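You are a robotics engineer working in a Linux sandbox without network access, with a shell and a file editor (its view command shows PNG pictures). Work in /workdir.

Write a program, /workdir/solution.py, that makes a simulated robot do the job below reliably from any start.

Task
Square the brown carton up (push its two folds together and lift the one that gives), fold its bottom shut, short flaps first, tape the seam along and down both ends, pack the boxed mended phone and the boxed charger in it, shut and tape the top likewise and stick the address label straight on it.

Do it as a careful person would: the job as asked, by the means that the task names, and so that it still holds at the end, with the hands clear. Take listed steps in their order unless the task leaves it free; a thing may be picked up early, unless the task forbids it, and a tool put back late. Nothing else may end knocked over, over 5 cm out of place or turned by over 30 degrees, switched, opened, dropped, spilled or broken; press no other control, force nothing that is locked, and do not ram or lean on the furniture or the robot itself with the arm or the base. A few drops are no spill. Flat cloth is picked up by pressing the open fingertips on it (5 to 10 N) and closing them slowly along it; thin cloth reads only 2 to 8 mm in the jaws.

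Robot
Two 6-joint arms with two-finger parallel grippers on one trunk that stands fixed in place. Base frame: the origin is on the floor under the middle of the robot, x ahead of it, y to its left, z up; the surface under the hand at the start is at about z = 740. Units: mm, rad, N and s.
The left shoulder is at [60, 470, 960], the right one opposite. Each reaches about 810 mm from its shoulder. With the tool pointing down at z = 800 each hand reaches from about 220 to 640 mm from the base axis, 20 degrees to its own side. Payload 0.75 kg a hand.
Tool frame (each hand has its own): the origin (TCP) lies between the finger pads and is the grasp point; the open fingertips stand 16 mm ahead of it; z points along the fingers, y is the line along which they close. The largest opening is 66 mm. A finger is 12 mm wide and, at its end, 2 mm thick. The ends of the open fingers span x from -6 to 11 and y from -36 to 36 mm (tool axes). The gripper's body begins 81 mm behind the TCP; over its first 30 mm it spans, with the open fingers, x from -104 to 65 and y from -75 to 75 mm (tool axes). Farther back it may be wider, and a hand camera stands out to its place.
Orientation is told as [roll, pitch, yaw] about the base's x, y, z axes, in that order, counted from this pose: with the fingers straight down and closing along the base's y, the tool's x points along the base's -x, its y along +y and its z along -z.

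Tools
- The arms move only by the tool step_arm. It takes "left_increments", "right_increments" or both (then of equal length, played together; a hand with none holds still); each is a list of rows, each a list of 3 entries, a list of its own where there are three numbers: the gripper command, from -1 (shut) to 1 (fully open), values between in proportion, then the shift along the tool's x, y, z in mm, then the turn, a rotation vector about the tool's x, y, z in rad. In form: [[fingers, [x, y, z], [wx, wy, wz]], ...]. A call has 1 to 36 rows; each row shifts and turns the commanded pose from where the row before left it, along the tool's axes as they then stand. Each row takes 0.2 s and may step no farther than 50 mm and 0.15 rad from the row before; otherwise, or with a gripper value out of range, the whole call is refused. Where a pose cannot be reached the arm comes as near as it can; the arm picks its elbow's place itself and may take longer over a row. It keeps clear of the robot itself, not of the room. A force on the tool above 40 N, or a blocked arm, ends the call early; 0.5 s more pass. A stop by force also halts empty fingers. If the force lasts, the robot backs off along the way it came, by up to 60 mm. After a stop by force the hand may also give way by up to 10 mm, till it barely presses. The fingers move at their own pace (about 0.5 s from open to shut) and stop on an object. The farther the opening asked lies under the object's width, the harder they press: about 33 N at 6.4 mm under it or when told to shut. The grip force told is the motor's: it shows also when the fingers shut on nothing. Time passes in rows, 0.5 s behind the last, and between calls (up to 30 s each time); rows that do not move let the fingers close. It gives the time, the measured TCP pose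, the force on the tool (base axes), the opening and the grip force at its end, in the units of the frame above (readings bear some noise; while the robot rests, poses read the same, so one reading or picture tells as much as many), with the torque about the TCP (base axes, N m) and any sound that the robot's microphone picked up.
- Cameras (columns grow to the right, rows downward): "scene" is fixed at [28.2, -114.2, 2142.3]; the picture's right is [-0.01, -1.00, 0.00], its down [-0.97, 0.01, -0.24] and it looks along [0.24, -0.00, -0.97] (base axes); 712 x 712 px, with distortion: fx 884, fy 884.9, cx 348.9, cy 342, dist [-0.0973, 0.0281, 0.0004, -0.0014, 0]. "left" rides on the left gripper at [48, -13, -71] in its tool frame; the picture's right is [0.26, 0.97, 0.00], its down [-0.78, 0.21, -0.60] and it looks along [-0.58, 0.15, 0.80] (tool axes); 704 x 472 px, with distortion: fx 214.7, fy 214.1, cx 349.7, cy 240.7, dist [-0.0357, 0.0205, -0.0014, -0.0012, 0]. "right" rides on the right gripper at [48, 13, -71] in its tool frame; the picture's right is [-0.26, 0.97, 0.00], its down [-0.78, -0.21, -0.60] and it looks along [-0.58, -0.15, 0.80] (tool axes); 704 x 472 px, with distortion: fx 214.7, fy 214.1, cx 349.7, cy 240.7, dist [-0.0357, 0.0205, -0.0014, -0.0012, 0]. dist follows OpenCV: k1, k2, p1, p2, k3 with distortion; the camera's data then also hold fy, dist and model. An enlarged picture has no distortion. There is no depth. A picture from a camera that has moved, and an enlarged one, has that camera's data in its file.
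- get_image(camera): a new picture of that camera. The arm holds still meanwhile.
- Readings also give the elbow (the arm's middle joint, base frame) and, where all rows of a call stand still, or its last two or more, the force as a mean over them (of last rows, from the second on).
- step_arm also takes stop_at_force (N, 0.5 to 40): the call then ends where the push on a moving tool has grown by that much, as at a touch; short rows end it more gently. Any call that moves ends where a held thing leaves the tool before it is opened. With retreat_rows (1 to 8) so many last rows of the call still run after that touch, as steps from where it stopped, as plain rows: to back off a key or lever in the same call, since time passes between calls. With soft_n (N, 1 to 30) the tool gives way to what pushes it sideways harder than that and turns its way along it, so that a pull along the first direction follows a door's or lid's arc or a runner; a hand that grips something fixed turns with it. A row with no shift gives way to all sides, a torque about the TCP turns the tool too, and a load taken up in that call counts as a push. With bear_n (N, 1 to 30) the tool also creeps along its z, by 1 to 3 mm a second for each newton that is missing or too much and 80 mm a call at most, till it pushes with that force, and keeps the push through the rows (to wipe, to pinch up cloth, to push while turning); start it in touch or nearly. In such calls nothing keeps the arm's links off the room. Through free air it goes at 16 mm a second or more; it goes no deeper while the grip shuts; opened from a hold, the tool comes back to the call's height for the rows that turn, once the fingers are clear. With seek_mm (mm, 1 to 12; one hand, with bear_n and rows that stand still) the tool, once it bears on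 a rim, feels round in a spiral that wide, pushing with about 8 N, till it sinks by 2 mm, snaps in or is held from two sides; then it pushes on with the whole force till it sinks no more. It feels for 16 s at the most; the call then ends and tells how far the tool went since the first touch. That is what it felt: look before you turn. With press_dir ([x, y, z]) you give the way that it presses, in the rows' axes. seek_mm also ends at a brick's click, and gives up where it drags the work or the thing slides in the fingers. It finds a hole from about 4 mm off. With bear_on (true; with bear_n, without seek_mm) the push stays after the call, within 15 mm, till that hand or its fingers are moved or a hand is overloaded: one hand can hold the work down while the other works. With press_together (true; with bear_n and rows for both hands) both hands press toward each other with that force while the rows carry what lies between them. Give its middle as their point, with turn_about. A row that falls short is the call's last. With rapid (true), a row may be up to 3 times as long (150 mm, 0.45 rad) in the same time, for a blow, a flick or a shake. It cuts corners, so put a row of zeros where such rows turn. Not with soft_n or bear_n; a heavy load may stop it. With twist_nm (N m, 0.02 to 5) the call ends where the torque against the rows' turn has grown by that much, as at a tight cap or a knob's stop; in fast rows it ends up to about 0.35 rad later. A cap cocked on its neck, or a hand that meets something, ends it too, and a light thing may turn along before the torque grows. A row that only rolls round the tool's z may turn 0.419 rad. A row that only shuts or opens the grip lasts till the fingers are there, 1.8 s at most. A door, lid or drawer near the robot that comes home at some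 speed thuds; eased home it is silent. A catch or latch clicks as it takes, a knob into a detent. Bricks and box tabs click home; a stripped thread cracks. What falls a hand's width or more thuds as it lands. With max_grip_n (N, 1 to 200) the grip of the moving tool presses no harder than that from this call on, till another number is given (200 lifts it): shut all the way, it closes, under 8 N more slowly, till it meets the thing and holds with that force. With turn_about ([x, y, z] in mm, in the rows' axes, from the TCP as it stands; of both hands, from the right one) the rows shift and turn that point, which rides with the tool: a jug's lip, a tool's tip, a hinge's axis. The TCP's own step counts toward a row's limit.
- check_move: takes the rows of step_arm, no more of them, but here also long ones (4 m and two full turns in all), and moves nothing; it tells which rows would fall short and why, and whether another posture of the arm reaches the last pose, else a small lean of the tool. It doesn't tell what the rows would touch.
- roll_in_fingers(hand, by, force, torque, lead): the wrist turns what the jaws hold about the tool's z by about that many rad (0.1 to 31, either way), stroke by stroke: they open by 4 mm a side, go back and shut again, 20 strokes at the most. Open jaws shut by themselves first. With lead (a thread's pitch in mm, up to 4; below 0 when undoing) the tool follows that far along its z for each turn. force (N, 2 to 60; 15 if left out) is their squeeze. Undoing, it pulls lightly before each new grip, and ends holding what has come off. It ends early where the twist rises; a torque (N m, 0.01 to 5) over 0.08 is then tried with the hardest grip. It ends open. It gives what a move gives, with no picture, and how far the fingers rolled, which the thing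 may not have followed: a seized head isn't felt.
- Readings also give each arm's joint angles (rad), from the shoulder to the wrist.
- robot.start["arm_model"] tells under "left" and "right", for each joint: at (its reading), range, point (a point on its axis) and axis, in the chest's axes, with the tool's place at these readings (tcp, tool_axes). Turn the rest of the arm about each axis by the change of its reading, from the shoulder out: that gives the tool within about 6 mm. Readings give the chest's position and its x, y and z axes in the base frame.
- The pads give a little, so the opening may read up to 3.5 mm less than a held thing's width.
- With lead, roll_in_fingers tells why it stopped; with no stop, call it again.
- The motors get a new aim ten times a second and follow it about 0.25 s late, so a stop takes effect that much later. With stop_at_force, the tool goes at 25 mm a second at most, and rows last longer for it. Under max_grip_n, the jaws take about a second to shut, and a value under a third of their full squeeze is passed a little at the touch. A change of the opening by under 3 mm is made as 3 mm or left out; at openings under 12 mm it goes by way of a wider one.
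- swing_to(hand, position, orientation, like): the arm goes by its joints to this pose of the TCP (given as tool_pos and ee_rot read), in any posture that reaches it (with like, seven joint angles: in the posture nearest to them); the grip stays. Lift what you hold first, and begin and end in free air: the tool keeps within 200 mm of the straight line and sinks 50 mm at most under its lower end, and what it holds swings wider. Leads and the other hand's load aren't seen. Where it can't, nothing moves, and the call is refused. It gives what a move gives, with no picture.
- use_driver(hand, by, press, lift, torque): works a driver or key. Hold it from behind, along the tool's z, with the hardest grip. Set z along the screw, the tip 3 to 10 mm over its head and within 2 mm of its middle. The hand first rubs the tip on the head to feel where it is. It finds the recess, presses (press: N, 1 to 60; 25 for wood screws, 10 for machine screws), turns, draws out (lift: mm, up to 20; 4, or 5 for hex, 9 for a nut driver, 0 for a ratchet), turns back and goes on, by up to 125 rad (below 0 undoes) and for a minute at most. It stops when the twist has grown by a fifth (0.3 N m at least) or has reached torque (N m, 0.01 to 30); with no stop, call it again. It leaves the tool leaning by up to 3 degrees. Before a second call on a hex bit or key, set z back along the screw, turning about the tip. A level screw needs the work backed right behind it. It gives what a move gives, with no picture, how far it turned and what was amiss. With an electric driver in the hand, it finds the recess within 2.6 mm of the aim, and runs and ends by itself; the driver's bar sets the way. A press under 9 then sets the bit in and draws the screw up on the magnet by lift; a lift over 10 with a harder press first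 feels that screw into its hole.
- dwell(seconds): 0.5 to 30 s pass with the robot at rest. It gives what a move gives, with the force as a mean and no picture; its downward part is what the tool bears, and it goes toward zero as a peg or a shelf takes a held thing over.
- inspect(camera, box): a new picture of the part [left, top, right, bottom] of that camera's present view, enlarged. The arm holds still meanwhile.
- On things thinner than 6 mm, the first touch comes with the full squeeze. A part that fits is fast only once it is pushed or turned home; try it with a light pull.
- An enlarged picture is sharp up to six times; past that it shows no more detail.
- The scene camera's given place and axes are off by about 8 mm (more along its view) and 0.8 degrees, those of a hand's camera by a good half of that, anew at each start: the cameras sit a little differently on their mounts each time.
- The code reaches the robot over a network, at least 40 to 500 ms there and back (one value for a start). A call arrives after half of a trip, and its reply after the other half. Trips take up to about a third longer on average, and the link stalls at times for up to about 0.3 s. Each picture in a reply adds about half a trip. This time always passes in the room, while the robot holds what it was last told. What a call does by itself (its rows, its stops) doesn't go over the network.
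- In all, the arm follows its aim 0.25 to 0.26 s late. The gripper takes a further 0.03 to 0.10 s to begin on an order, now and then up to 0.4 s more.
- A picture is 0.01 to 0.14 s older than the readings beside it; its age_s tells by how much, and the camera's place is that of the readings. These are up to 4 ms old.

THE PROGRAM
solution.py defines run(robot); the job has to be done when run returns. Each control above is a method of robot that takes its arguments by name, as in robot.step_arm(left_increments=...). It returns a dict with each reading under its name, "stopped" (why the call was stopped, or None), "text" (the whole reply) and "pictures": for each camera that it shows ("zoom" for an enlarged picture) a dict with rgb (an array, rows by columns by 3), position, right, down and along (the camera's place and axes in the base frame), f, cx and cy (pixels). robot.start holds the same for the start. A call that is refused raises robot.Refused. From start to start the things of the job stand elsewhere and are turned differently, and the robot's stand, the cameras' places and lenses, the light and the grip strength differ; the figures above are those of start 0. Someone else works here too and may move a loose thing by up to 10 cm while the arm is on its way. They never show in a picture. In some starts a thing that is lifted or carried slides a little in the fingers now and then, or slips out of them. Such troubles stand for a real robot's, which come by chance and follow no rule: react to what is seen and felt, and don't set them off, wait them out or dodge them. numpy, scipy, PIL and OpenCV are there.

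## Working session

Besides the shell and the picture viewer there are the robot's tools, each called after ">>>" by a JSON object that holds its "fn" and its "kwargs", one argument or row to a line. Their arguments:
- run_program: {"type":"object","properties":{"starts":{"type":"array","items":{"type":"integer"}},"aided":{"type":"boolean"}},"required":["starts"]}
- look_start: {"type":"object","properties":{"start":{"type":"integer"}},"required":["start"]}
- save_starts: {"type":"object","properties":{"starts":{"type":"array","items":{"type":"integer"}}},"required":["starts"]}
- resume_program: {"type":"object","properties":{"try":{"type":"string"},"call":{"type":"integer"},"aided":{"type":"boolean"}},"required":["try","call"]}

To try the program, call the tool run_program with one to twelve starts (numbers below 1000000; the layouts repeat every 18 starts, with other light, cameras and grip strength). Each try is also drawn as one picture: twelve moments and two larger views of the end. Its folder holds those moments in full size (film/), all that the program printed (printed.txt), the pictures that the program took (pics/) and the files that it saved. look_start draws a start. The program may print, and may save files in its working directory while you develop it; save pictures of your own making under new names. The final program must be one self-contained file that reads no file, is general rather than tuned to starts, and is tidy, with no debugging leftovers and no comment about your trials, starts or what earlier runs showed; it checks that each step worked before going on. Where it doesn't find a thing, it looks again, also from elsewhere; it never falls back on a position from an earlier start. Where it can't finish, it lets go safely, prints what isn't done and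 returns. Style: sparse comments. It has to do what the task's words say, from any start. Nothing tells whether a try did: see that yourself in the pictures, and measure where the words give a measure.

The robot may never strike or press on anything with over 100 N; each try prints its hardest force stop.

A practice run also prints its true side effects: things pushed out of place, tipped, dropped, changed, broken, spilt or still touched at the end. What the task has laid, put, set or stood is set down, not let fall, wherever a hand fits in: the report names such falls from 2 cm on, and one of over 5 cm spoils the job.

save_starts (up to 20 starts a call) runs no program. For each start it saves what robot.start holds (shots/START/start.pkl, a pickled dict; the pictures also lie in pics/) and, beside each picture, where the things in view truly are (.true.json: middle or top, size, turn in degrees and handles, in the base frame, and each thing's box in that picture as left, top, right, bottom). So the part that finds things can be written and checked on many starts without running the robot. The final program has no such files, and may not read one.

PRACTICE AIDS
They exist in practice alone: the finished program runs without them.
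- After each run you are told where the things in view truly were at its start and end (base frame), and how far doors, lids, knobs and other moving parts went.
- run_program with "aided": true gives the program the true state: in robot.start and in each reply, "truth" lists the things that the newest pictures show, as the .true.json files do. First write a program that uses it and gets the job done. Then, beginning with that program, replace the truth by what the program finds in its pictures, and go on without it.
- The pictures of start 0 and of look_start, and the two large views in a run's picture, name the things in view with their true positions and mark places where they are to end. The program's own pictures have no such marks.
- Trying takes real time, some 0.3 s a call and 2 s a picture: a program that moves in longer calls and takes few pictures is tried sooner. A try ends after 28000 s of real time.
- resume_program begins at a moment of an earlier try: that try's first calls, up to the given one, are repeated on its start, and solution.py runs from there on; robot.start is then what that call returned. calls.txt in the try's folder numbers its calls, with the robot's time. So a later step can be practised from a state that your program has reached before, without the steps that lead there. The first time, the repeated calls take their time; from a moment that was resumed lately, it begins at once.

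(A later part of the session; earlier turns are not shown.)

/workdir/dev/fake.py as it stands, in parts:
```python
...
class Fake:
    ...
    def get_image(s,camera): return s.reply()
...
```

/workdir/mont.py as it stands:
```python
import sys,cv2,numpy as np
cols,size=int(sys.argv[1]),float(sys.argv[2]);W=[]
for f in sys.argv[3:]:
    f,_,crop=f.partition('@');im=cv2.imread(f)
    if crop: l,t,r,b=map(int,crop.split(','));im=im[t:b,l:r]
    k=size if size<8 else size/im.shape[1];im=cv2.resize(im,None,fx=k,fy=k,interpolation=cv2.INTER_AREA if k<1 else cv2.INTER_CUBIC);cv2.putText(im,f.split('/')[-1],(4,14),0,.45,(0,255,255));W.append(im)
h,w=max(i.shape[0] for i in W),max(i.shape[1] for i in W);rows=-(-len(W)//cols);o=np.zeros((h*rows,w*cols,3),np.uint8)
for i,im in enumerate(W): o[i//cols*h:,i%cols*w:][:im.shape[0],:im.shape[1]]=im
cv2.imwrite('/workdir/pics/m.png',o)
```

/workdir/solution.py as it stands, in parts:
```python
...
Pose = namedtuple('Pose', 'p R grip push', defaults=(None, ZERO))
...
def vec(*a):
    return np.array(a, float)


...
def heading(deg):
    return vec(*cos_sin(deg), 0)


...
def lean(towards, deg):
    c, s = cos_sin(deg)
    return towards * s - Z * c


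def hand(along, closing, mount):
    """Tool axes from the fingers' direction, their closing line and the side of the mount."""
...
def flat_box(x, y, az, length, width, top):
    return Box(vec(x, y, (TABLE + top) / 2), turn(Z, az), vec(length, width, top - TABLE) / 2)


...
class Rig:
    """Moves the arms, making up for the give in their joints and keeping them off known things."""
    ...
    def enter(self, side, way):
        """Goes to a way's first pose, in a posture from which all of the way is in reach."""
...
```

View /workdir/pics/m.png

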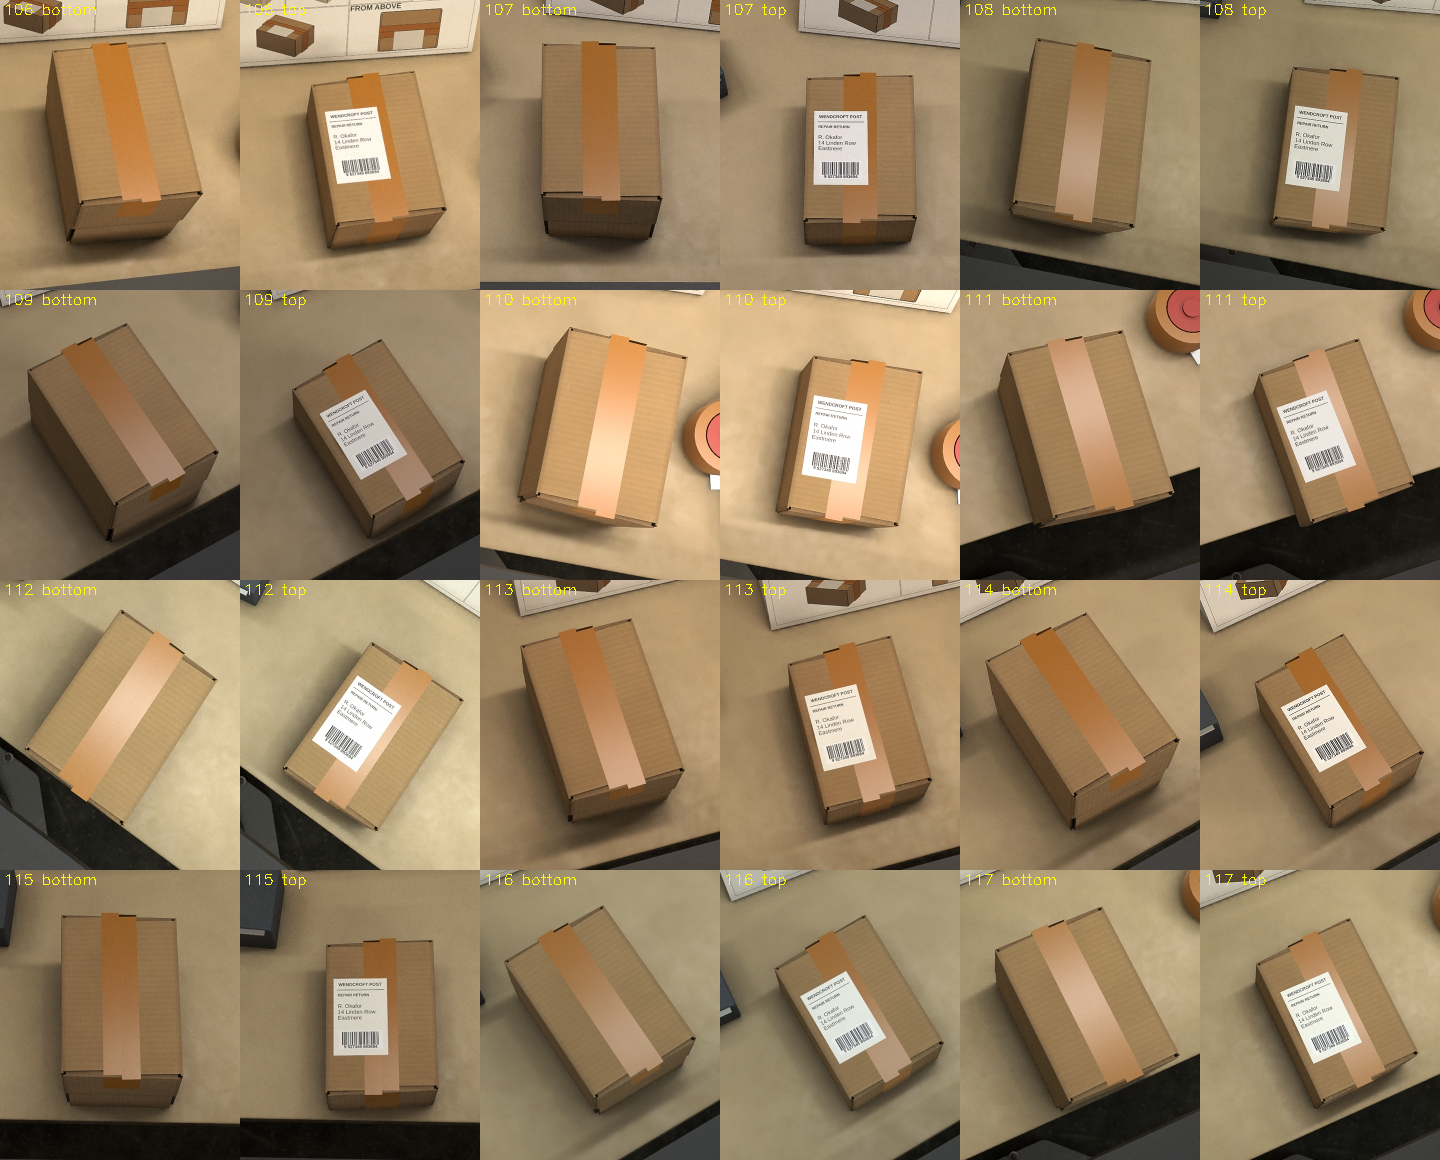

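```bash
cd /workdir; cat > dev/viewer.py <<'E'


def run(robot):
    rig = Rig(robot)
    rig.hull = flat_box(395, -155, 0, 250, 200, 850)
    for arm in rig.arm.values():
        arm.command, arm.aim = None, arm.aim._replace(grip=min(1.0, arm.gap / 33 - 1))
    out = heading(30)
    for name, pose in (('near', Pose(vec(245, -190, 900), hand(lean(X, 10), Y, X), 1.0)),
                       ('far', Pose(vec(570, -175, 895), hand(lean(out, 12), Y, -X), 1.0))):
        rig.enter('right', [pose])
        rgb = robot.get_image(camera='right')['pictures']['right']['rgb']
        cv2.imwrite(name + '.png', np.asarray(rgb)[..., ::-1])
E
cat src/*.py dev/viewer.py > solution.py; for n in $(seq 106 117); do echo $n $(tail -1 runs/113_start$n/calls.txt); done
```

```text
106 709 1490.3 s inspect
107 652 1319.0 s inspect
108 657 1453.9 s inspect
109 621 1286.6 s inspect
110 710 1490.4 s inspect
111 638 1254.5 s inspect
112 661 1311.8 s inspect
113 656 1282.2 s inspect
114 630 1210.4 s inspect
115 646 1247.3 s inspect
116 661 1379.1 s inspect
117 632 1220.8 s inspect
```

>>> {"fn": "resume_program", "kwargs": {
  "try": "113_start106",
  "call": 709
}}

```text
start 106: the program ran to its end; ended at 1508 s after 9 calls; force stops 0; side effects: none; picture: runs/114_start106/film.png
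truly, at the start (base frame, mm): brown carton middle [434.0, -3.0, 742.0], turned -96.0 degrees; boxed mended phone middle [260.0, 162.0, 765.0], turned -105.0 degrees; brown carton inside top [390.0, 2.0, 818.0], turned -96.0 degrees; boxed charger middle [272.0, 303.0, 755.0], turned -68.0 degrees; address label middle [426.0, 205.0, 815.0], turned -78.0 degrees; brown carton front bottom flap middle [346.0, 7.0, 742.0], turned to 0.0 degrees (shut 90.0, open 0.0); brown carton left bottom flap middle [354.0, 41.0, 748.0], turned to 0.0 degrees (shut 90.0, open 0.0); brown carton left wall middle [438.0, 32.0, 748.0], turned to 2.0 degrees (shut 90.0, open 0.0); brown carton back bottom flap middle [330.0, -142.0, 751.0], turned to 0.0 degrees (shut 90.0, open 0.0); brown carton back wall middle [418.0, -152.0, 751.0], turned to 178.0 degrees (shut 90.0, open 0.0); brown carton left top flap middle [523.0, 23.0, 748.0], turned to 0.0 degrees (shut 90.0, open 0.0); brown carton front top flap middle [523.0, -12.0, 742.0], turned to 0.0 degrees (shut 90.0, open 0.0); label feeder middle [451.0, 211.0, 777.0], turned -78.0 degrees; brown carton back top flap middle [507.0, -161.0, 751.0], turned to 0.0 degrees (shut 90.0, open 0.0); leaflet middle [699.0, -163.0, 873.0], turned -92.0 degrees; grey caddy middle [341.0, 490.0, 764.0], turned -90.0 degrees
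truly, at the end (base frame, mm): brown carton middle [401.0, -234.0, 792.0], turned -180.0 degrees; boxed mended phone middle [414.0, -156.0, 770.0], turned 90.0 degrees; brown carton inside top [400.0, -157.0, 748.0], turned -180.0 degrees; boxed charger middle [356.0, -156.0, 762.0], turned -88.0 degrees; address label middle [400.0, -129.0, 845.0], turned -90.0 degrees; brown carton left top flap middle [471.0, -158.0, 837.0], turned to 93.3 degrees (shut 90.0, open 0.0); brown carton left wall middle [509.0, -156.0, 792.0], turned to 87.8 degrees (shut 90.0, open 0.0); leaflet middle [699.0, -163.0, 873.0], turned -92.0 degrees; brown carton front top flap middle [401.0, -196.0, 843.0], turned to 90.2 degrees (shut 90.0, open 0.0); brown carton left bottom flap middle [471.0, -158.0, 745.0], turned to 89.7 degrees (shut 90.0, open 0.0); brown carton back top flap middle [395.0, -119.0, 843.0], turned to 90.4 degrees (shut 90.0, open 0.0); brown carton back wall middle [394.0, -80.0, 792.0], turned to 92.2 degrees (shut 90.0, open 0.0); brown carton front bottom flap middle [401.0, -196.0, 742.0], turned to 90.0 degrees (shut 90.0, open 0.0); brown carton back bottom flap middle [395.0, -119.0, 742.0], turned to 90.0 degrees (shut 90.0, open 0.0); brown carton right top flap middle [324.0, -156.0, 837.0], turned to 93.9 degrees (shut 90.0, open 0.0); brown carton right bottom flap middle [324.0, -156.0, 745.0], turned to 89.7 degrees (shut 90.0, open 0.0)
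truly, parts that move: brown carton front bottom flap turns from 90 (shut) to 0 (open) degrees: 0 at the start, -0.7 to 90.5 on the way, 90 at the end; brown carton left bottom flap turns from 90 (shut) to 0 (open) degrees: 0 at the start, 0 to 156 on the way, 89.7 at the end; brown carton left wall turns from 90 (shut) to 0 (open) degrees: 2 at the start, 2 to 135 on the way, 87.8 at the end; brown carton back bottom flap turns from 90 (shut) to 0 (open) degrees: 0 at the start, 0 to 90.4 on the way, 90 at the end; brown carton back wall turns from 90 (shut) to 0 (open) degrees: 178 at the start, 45 to 178 on the way, 92.2 at the end; brown carton left top flap turns from 90 (shut) to 0 (open) degrees: 0 at the start, 0 to 153.9 on the way, 93.3 at the end; brown carton front top flap turns from 90 (shut) to 0 (open) degrees: 0 at the start, -44.9 to 90.4 on the way, 90.2 at the end; brown carton back top flap turns from 90 (shut) to 0 (open) degrees: 0 at the start, -38.2 to 90.4 on the way, 90.4 at the end
```

```bash
cd /workdir; d=$(ls -d runs/114*); ls $d; python3 mont.py 2 0.9 $d/near.png $d/far.png
```

```text
calls.txt
far.png
film
film.png
near.png
pics
printed.txt
solution.py
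```

View /workdir/pics/m.png

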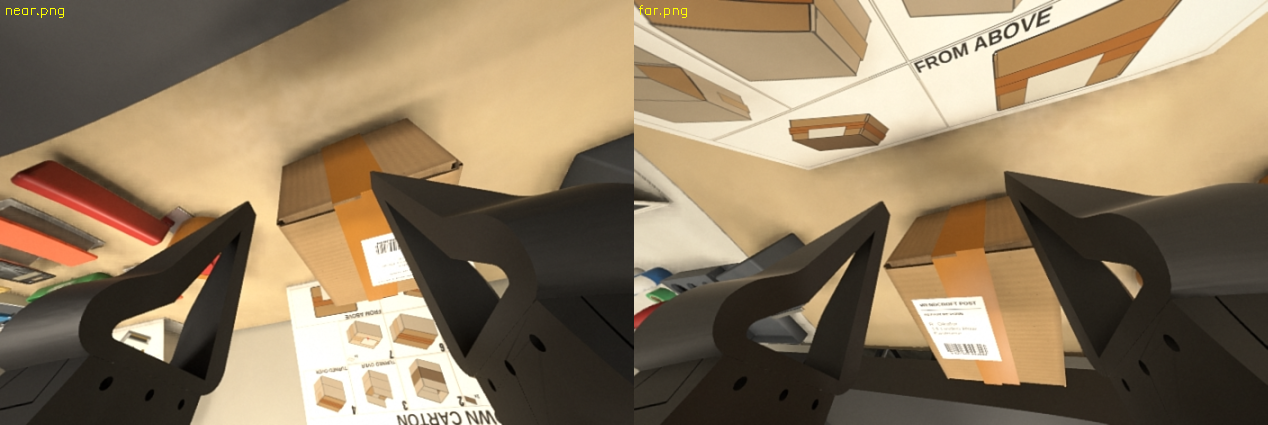

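```bash
cd /workdir; tail -5 solution.py
```

```text
    for name, pose in (('near', Pose(vec(245, -190, 900), hand(lean(X, 10), Y, X), 1.0)),
                       ('far', Pose(vec(570, -175, 895), hand(lean(out, 12), Y, -X), 1.0))):
        rig.enter('right', [pose])
        rgb = robot.get_image(camera='right')['pictures']['right']['rgb']
        cv2.imwrite(name + '.png', np.asarray(rgb)[..., ::-1])
```

>>> {"fn": "resume_program", "kwargs": {
  "try": "113_start107",
  "call": 652
}}

```text
start 107: the program ran to its end; ended at 1335 s after 9 calls; force stops 0; side effects: none; picture: runs/115_start107/film.png
truly, at the start (base frame, mm): brown carton middle [435.0, -138.0, 742.0], turned -92.0 degrees; boxed mended phone middle [252.0, 91.0, 765.0], turned -98.0 degrees; brown carton inside top [390.0, -136.0, 818.0], turned -92.0 degrees; boxed charger middle [347.0, 77.0, 755.0], turned 167.0 degrees; address label middle [523.0, 110.0, 815.0], turned -62.0 degrees; brown carton left bottom flap middle [351.0, -100.0, 748.0], turned to 0.0 degrees (shut 90.0, open 0.0); brown carton front bottom flap middle [346.0, -135.0, 742.0], turned to 0.0 degrees (shut 90.0, open 0.0); brown carton left wall middle [436.0, -103.0, 748.0], turned to 2.0 degrees (shut 90.0, open 0.0); brown carton back bottom flap middle [341.0, -285.0, 751.0], turned to 0.0 degrees (shut 90.0, open 0.0); brown carton back wall middle [430.0, -288.0, 751.0], turned to 178.0 degrees (shut 90.0, open 0.0); brown carton left top flap middle [521.0, -106.0, 748.0], turned to 0.0 degrees (shut 90.0, open 0.0); brown carton front top flap middle [523.0, -141.0, 742.0], turned to 0.0 degrees (shut 90.0, open 0.0); brown carton back top flap middle [518.0, -291.0, 751.0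], turned to 0.0 degrees (shut 90.0, open 0.0); label feeder middle [546.0, 122.0, 777.0], turned -62.0 degrees; leaflet middle [716.0, -282.0, 873.0], turned -97.0 degrees; red tape gun middle [394.0, -521.0, 769.0], turned 10.0 degrees
truly, at the end (base frame, mm): brown carton middle [400.0, -233.0, 792.0], turned 179.0 degrees; boxed mended phone middle [413.0, -159.0, 770.0], turned -90.0 degrees; brown carton inside top [401.0, -156.0, 748.0], turned 179.0 degrees; boxed charger middle [357.0, -154.0, 762.0], turned 90.0 degrees; address label middle [394.0, -129.0, 846.0], turned -90.0 degrees; brown carton left top flap middle [471.0, -158.0, 837.0], turned to 93.2 degrees (shut 90.0, open 0.0); brown carton left wall middle [510.0, -157.0, 792.0], turned to 87.5 degrees (shut 90.0, open 0.0); brown carton left bottom flap middle [471.0, -158.0, 745.0], turned to 89.7 degrees (shut 90.0, open 0.0); brown carton front top flap middle [400.0, -195.0, 843.0], turned to 90.2 degrees (shut 90.0, open 0.0); brown carton back top flap middle [395.0, -118.0, 843.0], turned to 90.4 degrees (shut 90.0, open 0.0); leaflet middle [716.0, -282.0, 873.0], turned -97.0 degrees; brown carton back wall middle [395.0, -79.0, 792.0], turned to 92.5 degrees (shut 90.0, open 0.0); brown carton front bottom flap middle [400.0, -195.0, 742.0], turned to 90.0 degrees (shut 90.0, open 0.0); brown carton back bottom flap middle [395.0, -118.0, 742.0], turned to 90.0 degrees (shut 90.0, open 0.0); brown carton right top flap middle [324.0, -154.0, 837.0], turned to 93.8 degrees (shut 90.0, open 0.0); brown carton right wall middle [286.0, -155.0, 792.0], turned to 87.5 degrees (shut 90.0, open 0.0)
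truly, parts that move: brown carton left bottom flap turns from 90 (shut) to 0 (open) degrees: 0 at the start, 0 to 154.7 on the way, 89.7 at the end; brown carton front bottom flap turns from 90 (shut) to 0 (open) degrees: 0 at the start, -1.7 to 90.4 on the way, 90 at the end; brown carton left wall turns from 90 (shut) to 0 (open) degrees: 2 at the start, 2 to 135 on the way, 87.5 at the end; brown carton back bottom flap turns from 90 (shut) to 0 (open) degrees: 0 at the start, 0 to 90.4 on the way, 90 at the end; brown carton back wall turns from 90 (shut) to 0 (open) degrees: 178 at the start, 45 to 178 on the way, 92.5 at the end; brown carton left top flap turns from 90 (shut) to 0 (open) degrees: 0 at the start, 0 to 153.9 on the way, 93.2 at the end; brown carton front top flap turns from 90 (shut) to 0 (open) degrees: 0 at the start, -47.6 to 90.4 on the way, 90.2 at the end; brown carton back top flap turns from 90 (shut) to 0 (open) degrees: 0 at the start, -38.4 to 90.4 on the way, 90.4 at the end
```

>>> {"fn": "resume_program", "kwargs": {
  "try": "113_start108",
  "call": 657
}}

```text
start 108: the program ran to its end; ended at 1472 s after 9 calls; force stops 0; side effects: none; picture: runs/116_start108/film.png
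truly, at the start (base frame, mm): boxed mended phone middle [271.0, 123.0, 765.0], turned -80.0 degrees; brown carton inside top [352.0, -96.0, 818.0], turned -108.0 degrees; boxed charger middle [446.0, 204.0, 755.0], turned -162.0 degrees; address label middle [582.0, 137.0, 815.0], turned -88.0 degrees; brown carton left bottom flap middle [325.0, -50.0, 748.0], turned to 0.0 degrees (shut 90.0, open 0.0); brown carton front bottom flap middle [310.0, -82.0, 742.0], turned to 0.0 degrees (shut 90.0, open 0.0); brown carton left wall middle [406.0, -77.0, 748.0], turned to 2.0 degrees (shut 90.0, open 0.0); brown carton back bottom flap middle [264.0, -225.0, 751.0], turned to 0.0 degrees (shut 90.0, open 0.0); brown carton back wall middle [348.0, -253.0, 751.0], turned to 178.0 degrees (shut 90.0, open 0.0); brown carton left top flap middle [486.0, -103.0, 748.0], turned to 0.0 degrees (shut 90.0, open 0.0); brown carton front top flap middle [479.0, -138.0, 742.0], turned to 0.0 degrees (shut 90.0, open 0.0); brown carton back top flap middle [433.0, -280.0, 751.0], turned to 0.0 degrees (shut 90.0, open 0.0); label feeder middle [608.0, 138.0, 777.0], turned -88.0 degrees; red tape gun middle [394.0, -471.0, 769.0], turned 10.0 degrees; grey caddy middle [391.0, 440.0, 764.0], turned -90.0 degrees
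truly, at the end (base frame, mm): brown carton middle [373.0, -213.0, 792.0], turned -178.0 degrees; boxed mended phone middle [384.0, -136.0, 771.0], turned -88.0 degrees; brown carton inside top [369.0, -136.0, 748.0], turned -178.0 degrees; boxed charger middle [326.0, -140.0, 762.0], turned 93.0 degrees; address label middle [358.0, -107.0, 845.0], turned -88.0 degrees; brown carton left wall middle [478.0, -132.0, 792.0], turned to 87.5 degrees (shut 90.0, open 0.0); brown carton left top flap middle [440.0, -135.0, 837.0], turned to 92.7 degrees (shut 90.0, open 0.0); leaflet middle [730.0, -256.0, 873.0], turned -84.0 degrees; brown carton left bottom flap middle [440.0, -135.0, 745.0], turned to 89.7 degrees (shut 90.0, open 0.0); brown carton front top flap middle [371.0, -175.0, 843.0], turned to 90.2 degrees (shut 90.0, open 0.0); brown carton back top flap middle [361.0, -98.0, 843.0], turned to 90.4 degrees (shut 90.0, open 0.0); brown carton front bottom flap middle [371.0, -175.0, 742.0], turned to 90.0 degrees (shut 90.0, open 0.0); brown carton back wall middle [360.0, -60.0, 792.0], turned to 92.5 degrees (shut 90.0, open 0.0); brown carton back bottom flap middle [361.0, -98.0, 742.0], turned to 90.0 degrees (shut 90.0, open 0.0); brown carton right top flap middle [292.0, -138.0, 837.0], turned to 94.0 degrees (shut 90.0, open 0.0); brown carton right wall middle [255.0, -141.0, 792.0], turned to 87.5 degrees (shut 90.0, open 0.0)
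truly, parts that move: brown carton left bottom flap turns from 90 (shut) to 0 (open) degrees: 0 at the start, 0 to 154.3 on the way, 89.7 at the end; brown carton front bottom flap turns from 90 (shut) to 0 (open) degrees: 0 at the start, -1.8 to 90.4 on the way, 90 at the end; brown carton left wall turns from 90 (shut) to 0 (open) degrees: 2 at the start, 2 to 133.5 on the way, 87.5 at the end; brown carton back bottom flap turns from 90 (shut) to 0 (open) degrees: 0 at the start, 0 to 90.4 on the way, 90 at the end; brown carton back wall turns from 90 (shut) to 0 (open) degrees: 178 at the start, 46.5 to 178 on the way, 92.5 at the end; brown carton left top flap turns from 90 (shut) to 0 (open) degrees: 0 at the start, 0 to 153.3 on the way, 92.7 at the end; brown carton front top flap turns from 90 (shut) to 0 (open) degrees: 0 at the start, -43.1 to 90.4 on the way, 90.2 at the end; brown carton back top flap turns from 90 (shut) to 0 (open) degrees: 0 at the start, -38.5 to 90.4 on the way, 90.4 at the end
```

>>> {"fn": "resume_program", "kwargs": {
  "try": "113_start109",
  "call": 621
}}

```text
start 109: the program ran to its end; ended at 1303 s after 9 calls; force stops 0; side effects: none; picture: runs/117_start109/film.png
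truly, at the start (base frame, mm): brown carton middle [366.0, -156.0, 742.0], turned -73.0 degrees; boxed mended phone middle [498.0, 192.0, 765.0], turned -75.0 degrees; brown carton inside top [324.0, -169.0, 818.0], turned -73.0 degrees; boxed charger middle [375.0, 31.0, 755.0], turned -5.0 degrees; address label middle [611.0, 122.0, 815.0], turned -112.0 degrees; brown carton left bottom flap middle [275.0, -147.0, 748.0], turned to 0.0 degrees (shut 90.0, open 0.0); brown carton left wall middle [356.0, -122.0, 748.0], turned to 2.0 degrees (shut 90.0, open 0.0); brown carton front bottom flap middle [281.0, -182.0, 742.0], turned to 0.0 degrees (shut 90.0, open 0.0); brown carton left top flap middle [437.0, -97.0, 748.0], turned to 0.0 degrees (shut 90.0, open 0.0); brown carton front top flap middle [451.0, -130.0, 742.0], turned to 0.0 degrees (shut 90.0, open 0.0); brown carton back wall middle [410.0, -299.0, 751.0], turned to 178.0 degrees (shut 90.0, open 0.0); brown carton back bottom flap middle [325.0, -325.0, 751.0], turned to 0.0 degrees (shut 90.0, open 0.0); brown carton back top flap middle [495.0, -273.0, 751.0], turned to 0.0 degrees (shut 90.0, open 0.0); label feeder middle [635.0, 112.0, 777.0], turned -112.0 degrees; grey caddy middle [441.0, 390.0, 764.0], turned -90.0 degrees
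truly, at the end (base frame, mm): brown carton middle [384.0, -211.0, 792.0], turned -178.0 degrees; boxed mended phone middle [395.0, -134.0, 770.0], turned -89.0 degrees; brown carton inside top [382.0, -134.0, 748.0], turned -178.0 degrees; boxed charger middle [337.0, -138.0, 762.0], turned -87.0 degrees; address label middle [376.0, -110.0, 846.0], turned -88.0 degrees; brown carton left wall middle [491.0, -131.0, 792.0], turned to 87.5 degrees (shut 90.0, open 0.0); brown carton left top flap middle [453.0, -134.0, 837.0], turned to 93.3 degrees (shut 90.0, open 0.0); brown carton left bottom flap middle [453.0, -134.0, 745.0], turned to 89.7 degrees (shut 90.0, open 0.0); brown carton front top flap middle [383.0, -173.0, 843.0], turned to 90.2 degrees (shut 90.0, open 0.0); brown carton back top flap middle [375.0, -96.0, 843.0], turned to 90.4 degrees (shut 90.0, open 0.0); brown carton front bottom flap middle [383.0, -173.0, 742.0], turned to 90.0 degrees (shut 90.0, open 0.0); brown carton back wall middle [374.0, -58.0, 792.0], turned to 92.5 degrees (shut 90.0, open 0.0); leaflet middle [752.0, -340.0, 873.0], turned -97.0 degrees; brown carton back bottom flap middle [375.0, -96.0, 742.0], turned to 90.0 degrees (shut 90.0, open 0.0); brown carton right top flap middle [305.0, -135.0, 837.0], turned to 93.8 degrees (shut 90.0, open 0.0); label feeder middle [635.0, 112.0, 777.0], turned -112.0 degrees
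truly, parts that move: brown carton left bottom flap turns from 90 (shut) to 0 (open) degrees: 0 at the start, 0 to 154.6 on the way, 89.7 at the end; brown carton left wall turns from 90 (shut) to 0 (open) degrees: 2 at the start, 2 to 134.7 on the way, 87.5 at the end; brown carton front bottom flap turns from 90 (shut) to 0 (open) degrees: 0 at the start, -0.7 to 90.4 on the way, 90 at the end; brown carton left top flap turns from 90 (shut) to 0 (open) degrees: 0 at the start, 0 to 153.7 on the way, 93.3 at the end; brown carton front top flap turns from 90 (shut) to 0 (open) degrees: 0 at the start, -42.4 to 90.4 on the way, 90.2 at the end; brown carton back wall turns from 90 (shut) to 0 (open) degrees: 178 at the start, 45.3 to 178 on the way, 92.5 at the end; brown carton back bottom flap turns from 90 (shut) to 0 (open) degrees: 0 at the start, 0 to 90.4 on the way, 90 at the end; brown carton back top flap turns from 90 (shut) to 0 (open) degrees: 0 at the start, -40 to 90.4 on the way, 90.4 at the end
```

>>> {"fn": "resume_program", "kwargs": {
  "try": "113_start110",
  "call": 710
}}

```text
start 110: the program ran to its end; ended at 1507 s after 9 calls; force stops 0; side effects: none; picture: runs/118_start110/film.png
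truly, at the start (base frame, mm): brown carton middle [418.0, 47.0, 742.0], turned -93.0 degrees; boxed mended phone middle [243.0, 255.0, 765.0], turned -87.0 degrees; brown carton inside top [373.0, 50.0, 818.0], turned -93.0 degrees; boxed charger middle [432.0, 240.0, 755.0], turned -80.0 degrees; address label middle [533.0, 263.0, 815.0], turned -84.0 degrees; brown carton back bottom flap middle [320.0, -97.0, 751.0], turned to 0.0 degrees (shut 90.0, open 0.0); brown carton back wall middle [409.0, -102.0, 751.0], turned to 178.0 degrees (shut 90.0, open 0.0); brown carton front bottom flap middle [329.0, 53.0, 742.0], turned to 0.0 degrees (shut 90.0, open 0.0); brown carton left bottom flap middle [335.0, 87.0, 748.0], turned to 0.0 degrees (shut 90.0, open 0.0); brown carton left wall middle [420.0, 82.0, 748.0], turned to 2.0 degrees (shut 90.0, open 0.0); brown carton back top flap middle [498.0, -108.0, 751.0], turned to 0.0 degrees (shut 90.0, open 0.0); brown carton front top flap middle [507.0, 42.0, 742.0], turned to 0.0 degrees (shut 90.0, open 0.0); brown carton left top flap middle [505.0, 77.0, 748.0], turned to 0.0 degrees (shut 90.0, open 0.0); label feeder middle [559.0, 266.0, 777.0], turned -84.0 degrees; grey caddy middle [391.0, 540.0, 764.0], turned -90.0 degrees; red tape gun middle [394.0, -371.0, 769.0], turned 10.0 degrees
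truly, at the end (base frame, mm): brown carton middle [402.0, -236.0, 792.0], turned 179.0 degrees; boxed mended phone middle [417.0, -160.0, 771.0], turned -90.0 degrees; brown carton inside top [403.0, -159.0, 748.0], turned 179.0 degrees; boxed charger middle [358.0, -157.0, 762.0], turned -91.0 degrees; address label middle [395.0, -130.0, 845.0], turned -90.0 degrees; brown carton left top flap middle [474.0, -161.0, 837.0], turned to 92.7 degrees (shut 90.0, open 0.0); brown carton left wall middle [512.0, -160.0, 792.0], turned to 87.5 degrees (shut 90.0, open 0.0); brown carton front top flap middle [403.0, -198.0, 843.0], turned to 90.2 degrees (shut 90.0, open 0.0); brown carton left bottom flap middle [474.0, -161.0, 745.0], turned to 89.7 degrees (shut 90.0, open 0.0); brown carton back top flap middle [397.0, -120.0, 843.0], turned to 90.3 degrees (shut 90.0, open 0.0); leaflet middle [735.0, -88.0, 873.0], turned -89.0 degrees; brown carton back wall middle [398.0, -82.0, 792.0], turned to 92.5 degrees (shut 90.0, open 0.0); brown carton front bottom flap middle [403.0, -198.0, 742.0], turned to 90.0 degrees (shut 90.0, open 0.0); brown carton back bottom flap middle [397.0, -120.0, 742.0], turned to 90.0 degrees (shut 90.0, open 0.0); brown carton right top flap middle [326.0, -157.0, 839.0], turned to 90.0 degrees (shut 90.0, open 0.0); red tape gun middle [390.0, -369.0, 769.0], turned 10.0 degrees
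truly, parts that move: brown carton back bottom flap turns from 90 (shut) to 0 (open) degrees: 0 at the start, 0 to 90.4 on the way, 90 at the end; brown carton back wall turns from 90 (shut) to 0 (open) degrees: 178 at the start, 45.8 to 178 on the way, 92.5 at the end; brown carton front bottom flap turns from 90 (shut) to 0 (open) degrees: 0 at the start, -1.8 to 90.4 on the way, 90 at the end; brown carton left bottom flap turns from 90 (shut) to 0 (open) degrees: 0 at the start, 0 to 155.3 on the way, 89.7 at the end; brown carton left wall turns from 90 (shut) to 0 (open) degrees: 2 at the start, 2 to 134.2 on the way, 87.5 at the end; brown carton back top flap turns from 90 (shut) to 0 (open) degrees: 0 at the start, -43.2 to 90.3 on the way, 90.3 at the end; brown carton front top flap turns from 90 (shut) to 0 (open) degrees: 0 at the start, -39.9 to 90.4 on the way, 90.2 at the end; brown carton left top flap turns from 90 (shut) to 0 (open) degrees: 0 at the start, 0 to 153.4 on the way, 92.7 at the end
```

>>> {"fn": "resume_program", "kwargs": {
  "try": "113_start111",
  "call": 638
}}

```text
start 111: the program ran to its end; ended at 1270 s after 9 calls; force stops 0; side effects: none; picture: runs/119_start111/film.png
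truly, at the start (base frame, mm): brown carton middle [480.0, -30.0, 742.0], turned -90.0 degrees; boxed mended phone middle [381.0, 276.0, 765.0], turned -71.0 degrees; brown carton inside top [435.0, -30.0, 818.0], turned -90.0 degrees; boxed charger middle [496.0, 266.0, 755.0], turned 115.0 degrees; address label middle [615.0, 205.0, 815.0], turned -90.0 degrees; brown carton left bottom flap middle [395.0, 5.0, 748.0], turned to 0.0 degrees (shut 90.0, open 0.0); brown carton front bottom flap middle [391.0, -30.0, 742.0], turned to 0.0 degrees (shut 90.0, open 0.0); brown carton left wall middle [480.0, 5.0, 748.0], turned to 2.0 degrees (shut 90.0, open 0.0); brown carton back bottom flap middle [391.0, -180.0, 751.0], turned to 0.0 degrees (shut 90.0, open 0.0); brown carton back wall middle [480.0, -180.0, 751.0], turned to 178.0 degrees (shut 90.0, open 0.0); brown carton left top flap middle [565.0, 5.0, 748.0], turned to 0.0 degrees (shut 90.0, open 0.0); brown carton front top flap middle [569.0, -30.0, 742.0], turned to 0.0 degrees (shut 90.0, open 0.0); label feeder middle [641.0, 205.0, 777.0], turned -90.0 degrees; brown carton back top flap middle [569.0, -180.0, 751.0], turned to 0.0 degrees (shut 90.0, open 0.0); grey caddy middle [491.0, 490.0, 764.0], turned -90.0 degrees
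truly, at the end (base frame, mm): brown carton middle [397.0, -242.0, 792.0], turned 180.0 degrees; boxed mended phone middle [409.0, -165.0, 770.0], turned -90.0 degrees; brown carton inside top [397.0, -165.0, 748.0], turned 180.0 degrees; boxed charger middle [353.0, -167.0, 762.0], turned 90.0 degrees; address label middle [392.0, -134.0, 845.0], turned -88.0 degrees; brown carton left top flap middle [468.0, -166.0, 837.0], turned to 93.3 degrees (shut 90.0, open 0.0); brown carton left wall middle [506.0, -165.0, 792.0], turned to 87.4 degrees (shut 90.0, open 0.0); brown carton left bottom flap middle [468.0, -166.0, 745.0], turned to 89.7 degrees (shut 90.0, open 0.0); brown carton front top flap middle [397.0, -203.0, 843.0], turned to 90.2 degrees (shut 90.0, open 0.0); brown carton back top flap middle [391.0, -126.0, 843.0], turned to 90.4 degrees (shut 90.0, open 0.0); brown carton back wall middle [391.0, -88.0, 792.0], turned to 92.6 degrees (shut 90.0, open 0.0); brown carton front bottom flap middle [397.0, -203.0, 742.0], turned to 90.0 degrees (shut 90.0, open 0.0); brown carton back bottom flap middle [391.0, -126.0, 742.0], turned to 90.0 degrees (shut 90.0, open 0.0); brown carton right top flap middle [320.0, -163.0, 837.0], turned to 93.9 degrees (shut 90.0, open 0.0); red tape gun middle [491.0, -423.0, 769.0], turned 10.0 degrees; brown carton right wall middle [282.0, -165.0, 792.0], turned to 87.4 degrees (shut 90.0, open 0.0)
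truly, parts that move: brown carton left bottom flap turns from 90 (shut) to 0 (open) degrees: 0 at the start, 0 to 155.4 on the way, 89.7 at the end; brown carton front bottom flap turns from 90 (shut) to 0 (open) degrees: 0 at the start, -0.2 to 90.4 on the way, 90 at the end; brown carton left wall turns from 90 (shut) to 0 (open) degrees: 2 at the start, 2 to 133 on the way, 87.4 at the end; brown carton back bottom flap turns from 90 (shut) to 0 (open) degrees: 0 at the start, 0 to 90.4 on the way, 90 at the end; brown carton back wall turns from 90 (shut) to 0 (open) degrees: 178 at the start, 47 to 178 on the way, 92.6 at the end; brown carton left top flap turns from 90 (shut) to 0 (open) degrees: 0 at the start, 0 to 153.8 on the way, 93.3 at the end; brown carton front top flap turns from 90 (shut) to 0 (open) degrees: 0 at the start, -42.7 to 90.4 on the way, 90.2 at the end; brown carton back top flap turns from 90 (shut) to 0 (open) degrees: 0 at the start, -37.4 to 90.4 on the way, 90.4 at the end
```

>>> {"fn": "resume_program", "kwargs": {
  "try": "113_start112",
  "call": 661
}}

```text
start 112: the program ran to its end; ended at 1328 s after 9 calls; force stops 0; side effects: none; picture: runs/120_start112/film.png
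truly, at the start (base frame, mm): brown carton middle [503.0, -60.0, 742.0], turned -83.0 degrees; boxed mended phone middle [348.0, 245.0, 765.0], turned 93.0 degrees; brown carton inside top [459.0, -65.0, 818.0], turned -83.0 degrees; boxed charger middle [381.0, 102.0, 755.0], turned 89.0 degrees; address label middle [486.0, 167.0, 815.0], turned -81.0 degrees; label feeder middle [512.0, 171.0, 777.0], turned -81.0 degrees; brown carton front bottom flap middle [415.0, -71.0, 742.0], turned to 0.0 degrees (shut 90.0, open 0.0); brown carton left bottom flap middle [415.0, -35.0, 748.0], turned to 0.0 degrees (shut 90.0, open 0.0); brown carton back bottom flap middle [433.0, -219.0, 751.0], turned to 0.0 degrees (shut 90.0, open 0.0); brown carton left wall middle [499.0, -25.0, 748.0], turned to 2.0 degrees (shut 90.0, open 0.0); brown carton back wall middle [521.0, -209.0, 751.0], turned to 178.0 degrees (shut 90.0, open 0.0); brown carton left top flap middle [583.0, -15.0, 748.0], turned to 0.0 degrees (shut 90.0, open 0.0); grey caddy middle [441.0, 440.0, 764.0], turned -90.0 degrees; brown carton front top flap middle [591.0, -49.0, 742.0], turned to 0.0 degrees (shut 90.0, open 0.0); brown carton back top flap middle [609.0, -198.0, 751.0], turned to 0.0 degrees (shut 90.0, open 0.0); red tape gun middle [444.0, -471.0, 769.0], turned 10.0 degrees
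truly, at the end (base frame, mm): brown carton middle [401.0, -239.0, 792.0], turned -180.0 degrees; boxed mended phone middle [415.0, -161.0, 771.0], turned 90.0 degrees; brown carton inside top [401.0, -162.0, 748.0], turned -180.0 degrees; boxed charger middle [356.0, -164.0, 762.0], turned -90.0 degrees; address label middle [396.0, -133.0, 845.0], turned -90.0 degrees; brown carton left top flap middle [472.0, -163.0, 837.0], turned to 92.7 degrees (shut 90.0, open 0.0); brown carton left wall middle [510.0, -162.0, 792.0], turned to 87.7 degrees (shut 90.0, open 0.0); brown carton left bottom flap middle [472.0, -163.0, 745.0], turned to 89.7 degrees (shut 90.0, open 0.0); brown carton front top flap middle [401.0, -201.0, 843.0], turned to 90.2 degrees (shut 90.0, open 0.0); brown carton back top flap middle [395.0, -123.0, 843.0], turned to 90.3 degrees (shut 90.0, open 0.0); leaflet middle [766.0, -165.0, 873.0], turned -89.0 degrees; brown carton back wall middle [395.0, -85.0, 792.0], turned to 92.3 degrees (shut 90.0, open 0.0); brown carton front bottom flap middle [401.0, -201.0, 742.0], turned to 90.0 degrees (shut 90.0, open 0.0); brown carton back bottom flap middle [395.0, -123.0, 742.0], turned to 90.0 degrees (shut 90.0, open 0.0); brown carton right top flap middle [325.0, -161.0, 839.0], turned to 90.0 degrees (shut 90.0, open 0.0); brown carton right wall middle [286.0, -162.0, 792.0], turned to 87.7 degrees (shut 90.0, open 0.0)
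truly, parts that move: brown carton front bottom flap turns from 90 (shut) to 0 (open) degrees: 0 at the start, -0.5 to 90.4 on the way, 90 at the end; brown carton left bottom flap turns from 90 (shut) to 0 (open) degrees: 0 at the start, 0 to 155.2 on the way, 89.7 at the end; brown carton back bottom flap turns from 90 (shut) to 0 (open) degrees: 0 at the start, 0 to 90.4 on the way, 90 at the end; brown carton left wall turns from 90 (shut) to 0 (open) degrees: 2 at the start, 2 to 134.3 on the way, 87.7 at the end; brown carton back wall turns from 90 (shut) to 0 (open) degrees: 178 at the start, 45.7 to 178 on the way, 92.3 at the end; brown carton left top flap turns from 90 (shut) to 0 (open) degrees: 0 at the start, 0 to 153.3 on the way, 92.7 at the end; brown carton front top flap turns from 90 (shut) to 0 (open) degrees: 0 at the start, -46.9 to 90.4 on the way, 90.2 at the end; brown carton back top flap turns from 90 (shut) to 0 (open) degrees: 0 at the start, -39.4 to 90.3 on the way, 90.3 at the end
```

>>> {"fn": "resume_program", "kwargs": {
  "try": "113_start113",
  "call": 656
}}

```text
start 113: the program ran to its end; ended at 1298 s after 9 calls; force stops 0; side effects: none; picture: runs/121_start113/film.png
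truly, at the start (base frame, mm): brown carton middle [355.0, -84.0, 742.0], turned -102.0 degrees; boxed mended phone middle [306.0, 251.0, 765.0], turned 176.0 degrees; brown carton inside top [311.0, -75.0, 818.0], turned -102.0 degrees; boxed charger middle [292.0, 110.0, 755.0], turned -80.0 degrees; address label middle [512.0, 115.0, 815.0], turned -79.0 degrees; brown carton front top flap middle [442.0, -103.0, 742.0], turned to 0.0 degrees (shut 90.0, open 0.0); brown carton back top flap middle [411.0, -249.0, 751.0], turned to 0.0 degrees (shut 90.0, open 0.0); brown carton back wall middle [324.0, -231.0, 751.0], turned to 178.0 degrees (shut 90.0, open 0.0); brown carton left top flap middle [445.0, -68.0, 748.0], turned to 0.0 degrees (shut 90.0, open 0.0); brown carton left wall middle [362.0, -50.0, 748.0], turned to 2.0 degrees (shut 90.0, open 0.0); brown carton front bottom flap middle [268.0, -66.0, 742.0], turned to 0.0 degrees (shut 90.0, open 0.0); brown carton back bottom flap middle [237.0, -212.0, 751.0], turned to 0.0 degrees (shut 90.0, open 0.0); brown carton left bottom flap middle [279.0, -32.0, 748.0], turned to 0.0 degrees (shut 90.0, open 0.0); label feeder middle [537.0, 120.0, 777.0], turned -79.0 degrees; grey caddy middle [391.0, 440.0, 764.0], turned -90.0 degrees; leaflet middle [695.0, -291.0, 873.0], turned -91.0 degrees
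truly, at the end (base frame, mm): brown carton middle [397.0, -233.0, 792.0], turned 179.0 degrees; boxed mended phone middle [411.0, -160.0, 770.0], turned 89.0 degrees; brown carton inside top [399.0, -157.0, 748.0], turned 179.0 degrees; boxed charger middle [356.0, -156.0, 762.0], turned -91.0 degrees; address label middle [393.0, -128.0, 846.0], turned -91.0 degrees; brown carton left top flap middle [470.0, -160.0, 837.0], turned to 92.9 degrees (shut 90.0, open 0.0); brown carton left wall middle [508.0, -159.0, 792.0], turned to 87.4 degrees (shut 90.0, open 0.0); brown carton left bottom flap middle [470.0, -160.0, 745.0], turned to 89.7 degrees (shut 90.0, open 0.0); brown carton front top flap middle [398.0, -195.0, 843.0], turned to 90.2 degrees (shut 90.0, open 0.0); leaflet middle [695.0, -291.0, 873.0], turned -91.0 degrees; brown carton back top flap middle [394.0, -118.0, 843.0], turned to 90.4 degrees (shut 90.0, open 0.0); brown carton back wall middle [394.0, -80.0, 792.0], turned to 92.6 degrees (shut 90.0, open 0.0); brown carton front bottom flap middle [398.0, -195.0, 742.0], turned to 90.0 degrees (shut 90.0, open 0.0); brown carton right top flap middle [322.0, -153.0, 837.0], turned to 93.9 degrees (shut 90.0, open 0.0); brown carton right wall middle [284.0, -154.0, 792.0], turned to 87.4 degrees (shut 90.0, open 0.0); label feeder middle [537.0, 120.0, 777.0], turned -79.0 degrees
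truly, parts that move: brown carton front top flap turns from 90 (shut) to 0 (open) degrees: 0 at the start, -42.1 to 90.4 on the way, 90.2 at the end; brown carton back top flap turns from 90 (shut) to 0 (open) degrees: 0 at the start, -40.5 to 90.4 on the way, 90.4 at the end; brown carton back wall turns from 90 (shut) to 0 (open) degrees: 178 at the start, 45 to 178 on the way, 92.6 at the end; brown carton left top flap turns from 90 (shut) to 0 (open) degrees: 0 at the start, 0 to 153.5 on the way, 92.9 at the end; brown carton left wall turns from 90 (shut) to 0 (open) degrees: 2 at the start, 2 to 135 on the way, 87.4 at the end; brown carton front bottom flap turns from 90 (shut) to 0 (open) degrees: 0 at the start, -1.1 to 90.4 on the way, 90 at the end; brown carton back bottom flap turns from 90 (shut) to 0 (open) degrees: 0 at the start, 0 to 90.4 on the way, 90 at the end; brown carton left bottom flap turns from 90 (shut) to 0 (open) degrees: 0 at the start, 0 to 154.8 on the way, 89.7 at the end
```

>>> {"fn": "resume_program", "kwargs": {
  "try": "113_start114",
  "call": 630
}}

```text
start 114: the program ran to its end; ended at 1226 s after 9 calls; force stops 0; side effects: none; picture: runs/122_start114/film.png
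truly, at the start (base frame, mm): brown carton middle [404.0, -190.0, 742.0], turned -90.0 degrees; boxed mended phone middle [298.0, 17.0, 765.0], turned 150.0 degrees; brown carton inside top [359.0, -190.0, 818.0], turned -90.0 degrees; boxed charger middle [384.0, 160.0, 755.0], turned 1.0 degrees; address label middle [515.0, 55.0, 815.0], turned -90.0 degrees; brown carton back wall middle [405.0, -340.0, 751.0], turned to 178.0 degrees (shut 90.0, open 0.0); brown carton back top flap middle [494.0, -339.0, 751.0], turned to 0.0 degrees (shut 90.0, open 0.0); brown carton back bottom flap middle [316.0, -340.0, 751.0], turned to 0.0 degrees (shut 90.0, open 0.0); brown carton left wall middle [404.0, -155.0, 748.0], turned to 2.0 degrees (shut 90.0, open 0.0); brown carton front top flap middle [493.0, -189.0, 742.0], turned to 0.0 degrees (shut 90.0, open 0.0); brown carton left top flap middle [489.0, -154.0, 748.0], turned to 0.0 degrees (shut 90.0, open 0.0); brown carton front bottom flap middle [315.0, -190.0, 742.0], turned to 0.0 degrees (shut 90.0, open 0.0); brown carton left bottom flap middle [319.0, -155.0, 748.0], turned to 0.0 degrees (shut 90.0, open 0.0); label feeder middle [541.0, 55.0, 777.0], turned -90.0 degrees; red tape gun middle [394.0, -571.0, 769.0], turned 10.0 degrees; leaflet middle [769.0, -285.0, 873.0], turned -90.0 degrees
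truly, at the end (base frame, mm): brown carton middle [404.0, -232.0, 792.0], turned -179.0 degrees; boxed mended phone middle [416.0, -157.0, 770.0], turned 91.0 degrees; brown carton inside top [404.0, -155.0, 748.0], turned -179.0 degrees; boxed charger middle [361.0, -156.0, 762.0], turned -89.0 degrees; address label middle [395.0, -129.0, 845.0], turned -90.0 degrees; brown carton left top flap middle [474.0, -156.0, 837.0], turned to 93.1 degrees (shut 90.0, open 0.0); brown carton left wall middle [512.0, -154.0, 792.0], turned to 87.4 degrees (shut 90.0, open 0.0); brown carton front top flap middle [404.0, -194.0, 843.0], turned to 90.3 degrees (shut 90.0, open 0.0); brown carton left bottom flap middle [474.0, -156.0, 745.0], turned to 89.7 degrees (shut 90.0, open 0.0); brown carton back top flap middle [397.0, -117.0, 843.0], turned to 90.4 degrees (shut 90.0, open 0.0); brown carton front bottom flap middle [404.0, -194.0, 742.0], turned to 90.0 degrees (shut 90.0, open 0.0); brown carton back wall middle [396.0, -79.0, 792.0], turned to 92.6 degrees (shut 90.0, open 0.0); leaflet middle [769.0, -285.0, 873.0], turned -90.0 degrees; brown carton back bottom flap middle [397.0, -117.0, 742.0], turned to 90.0 degrees (shut 90.0, open 0.0); brown carton right top flap middle [326.0, -155.0, 837.0], turned to 93.8 degrees (shut 90.0, open 0.0); label feeder middle [541.0, 55.0, 777.0], turned -90.0 degrees
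truly, parts that move: brown carton back wall turns from 90 (shut) to 0 (open) degrees: 178 at the start, 45 to 178 on the way, 92.6 at the end; brown carton back top flap turns from 90 (shut) to 0 (open) degrees: 0 at the start, -39.5 to 90.4 on the way, 90.4 at the end; brown carton back bottom flap turns from 90 (shut) to 0 (open) degrees: 0 at the start, 0 to 90.4 on the way, 90 at the end; brown carton left wall turns from 90 (shut) to 0 (open) degrees: 2 at the start, 2 to 135 on the way, 87.4 at the end; brown carton front top flap turns from 90 (shut) to 0 (open) degrees: 0 at the start, -47.1 to 90.4 on the way, 90.3 at the end; brown carton left top flap turns from 90 (shut) to 0 (open) degrees: 0 at the start, 0 to 153.5 on the way, 93.1 at the end; brown carton front bottom flap turns from 90 (shut) to 0 (open) degrees: 0 at the start, 0 to 90.4 on the way, 90 at the end; brown carton left bottom flap turns from 90 (shut) to 0 (open) degrees: 0 at the start, 0 to 154.8 on the way, 89.7 at the end
```

>>> {"fn": "resume_program", "kwargs": {
  "try": "113_start115",
  "call": 646
}}

```text
start 115: the program ran to its end; ended at 1263 s after 9 calls; force stops 0; side effects: none; picture: runs/123_start115/film.png
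truly, at the start (base frame, mm): brown carton middle [362.0, -165.0, 742.0], turned -84.0 degrees; boxed mended phone middle [337.0, 72.0, 765.0], turned 77.0 degrees; brown carton inside top [318.0, -170.0, 818.0], turned -84.0 degrees; boxed charger middle [447.0, 110.0, 755.0], turned 86.0 degrees; address label middle [548.0, 79.0, 815.0], turned -94.0 degrees; brown carton left wall middle [358.0, -130.0, 748.0], turned to 2.0 degrees (shut 90.0, open 0.0); brown carton back wall middle [377.0, -314.0, 751.0], turned to 178.0 degrees (shut 90.0, open 0.0); brown carton left bottom flap middle [274.0, -139.0, 748.0], turned to 0.0 degrees (shut 90.0, open 0.0); brown carton front bottom flap middle [274.0, -174.0, 742.0], turned to 0.0 degrees (shut 90.0, open 0.0); brown carton left top flap middle [443.0, -122.0, 748.0], turned to 0.0 degrees (shut 90.0, open 0.0); brown carton front top flap middle [450.0, -156.0, 742.0], turned to 0.0 degrees (shut 90.0, open 0.0); brown carton back bottom flap middle [289.0, -323.0, 751.0], turned to 0.0 degrees (shut 90.0, open 0.0); brown carton back top flap middle [465.0, -305.0, 751.0], turned to 0.0 degrees (shut 90.0, open 0.0); label feeder middle [574.0, 77.0, 777.0], turned -94.0 degrees; red tape gun middle [444.0, -521.0, 769.0], turned 10.0 degrees; leaflet middle [771.0, -209.0, 873.0], turned -85.0 degrees
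truly, at the end (base frame, mm): brown carton middle [386.0, -221.0, 792.0], turned -178.0 degrees; boxed mended phone middle [398.0, -145.0, 770.0], turned -88.0 degrees; brown carton inside top [384.0, -145.0, 748.0], turned -178.0 degrees; boxed charger middle [339.0, -147.0, 762.0], turned -88.0 degrees; address label middle [377.0, -116.0, 845.0], turned -88.0 degrees; brown carton left wall middle [493.0, -141.0, 792.0], turned to 87.7 degrees (shut 90.0, open 0.0); brown carton left top flap middle [455.0, -144.0, 837.0], turned to 92.8 degrees (shut 90.0, open 0.0); brown carton left bottom flap middle [455.0, -144.0, 745.0], turned to 89.7 degrees (shut 90.0, open 0.0); brown carton front top flap middle [385.0, -183.0, 843.0], turned to 90.2 degrees (shut 90.0, open 0.0); leaflet middle [771.0, -209.0, 873.0], turned -85.0 degrees; brown carton back top flap middle [377.0, -106.0, 843.0], turned to 90.3 degrees (shut 90.0, open 0.0); brown carton front bottom flap middle [385.0, -183.0, 742.0], turned to 90.0 degrees (shut 90.0, open 0.0); brown carton back wall middle [376.0, -68.0, 792.0], turned to 92.3 degrees (shut 90.0, open 0.0); brown carton back bottom flap middle [377.0, -106.0, 742.0], turned to 90.0 degrees (shut 90.0, open 0.0); brown carton right top flap middle [307.0, -146.0, 839.0], turned to 90.0 degrees (shut 90.0, open 0.0); label feeder middle [574.0, 77.0, 777.0], turned -94.0 degrees
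truly, parts that move: brown carton left wall turns from 90 (shut) to 0 (open) degrees: 2 at the start, 2 to 134.8 on the way, 87.7 at the end; brown carton back wall turns from 90 (shut) to 0 (open) degrees: 178 at the start, 45.2 to 178 on the way, 92.3 at the end; brown carton left bottom flap turns from 90 (shut) to 0 (open) degrees: 0 at the start, 0 to 155.3 on the way, 89.7 at the end; brown carton front bottom flap turns from 90 (shut) to 0 (open) degrees: 0 at the start, -1 to 90.4 on the way, 90 at the end; brown carton left top flap turns from 90 (shut) to 0 (open) degrees: 0 at the start, 0 to 153.3 on the way, 92.8 at the end; brown carton front top flap turns from 90 (shut) to 0 (open) degrees: 0 at the start, -46 to 90.4 on the way, 90.2 at the end; brown carton back bottom flap turns from 90 (shut) to 0 (open) degrees: 0 at the start, 0 to 90.4 on the way, 90 at the end; brown carton back top flap turns from 90 (shut) to 0 (open) degrees: 0 at the start, -39 to 90.3 on the way, 90.3 at the end
```

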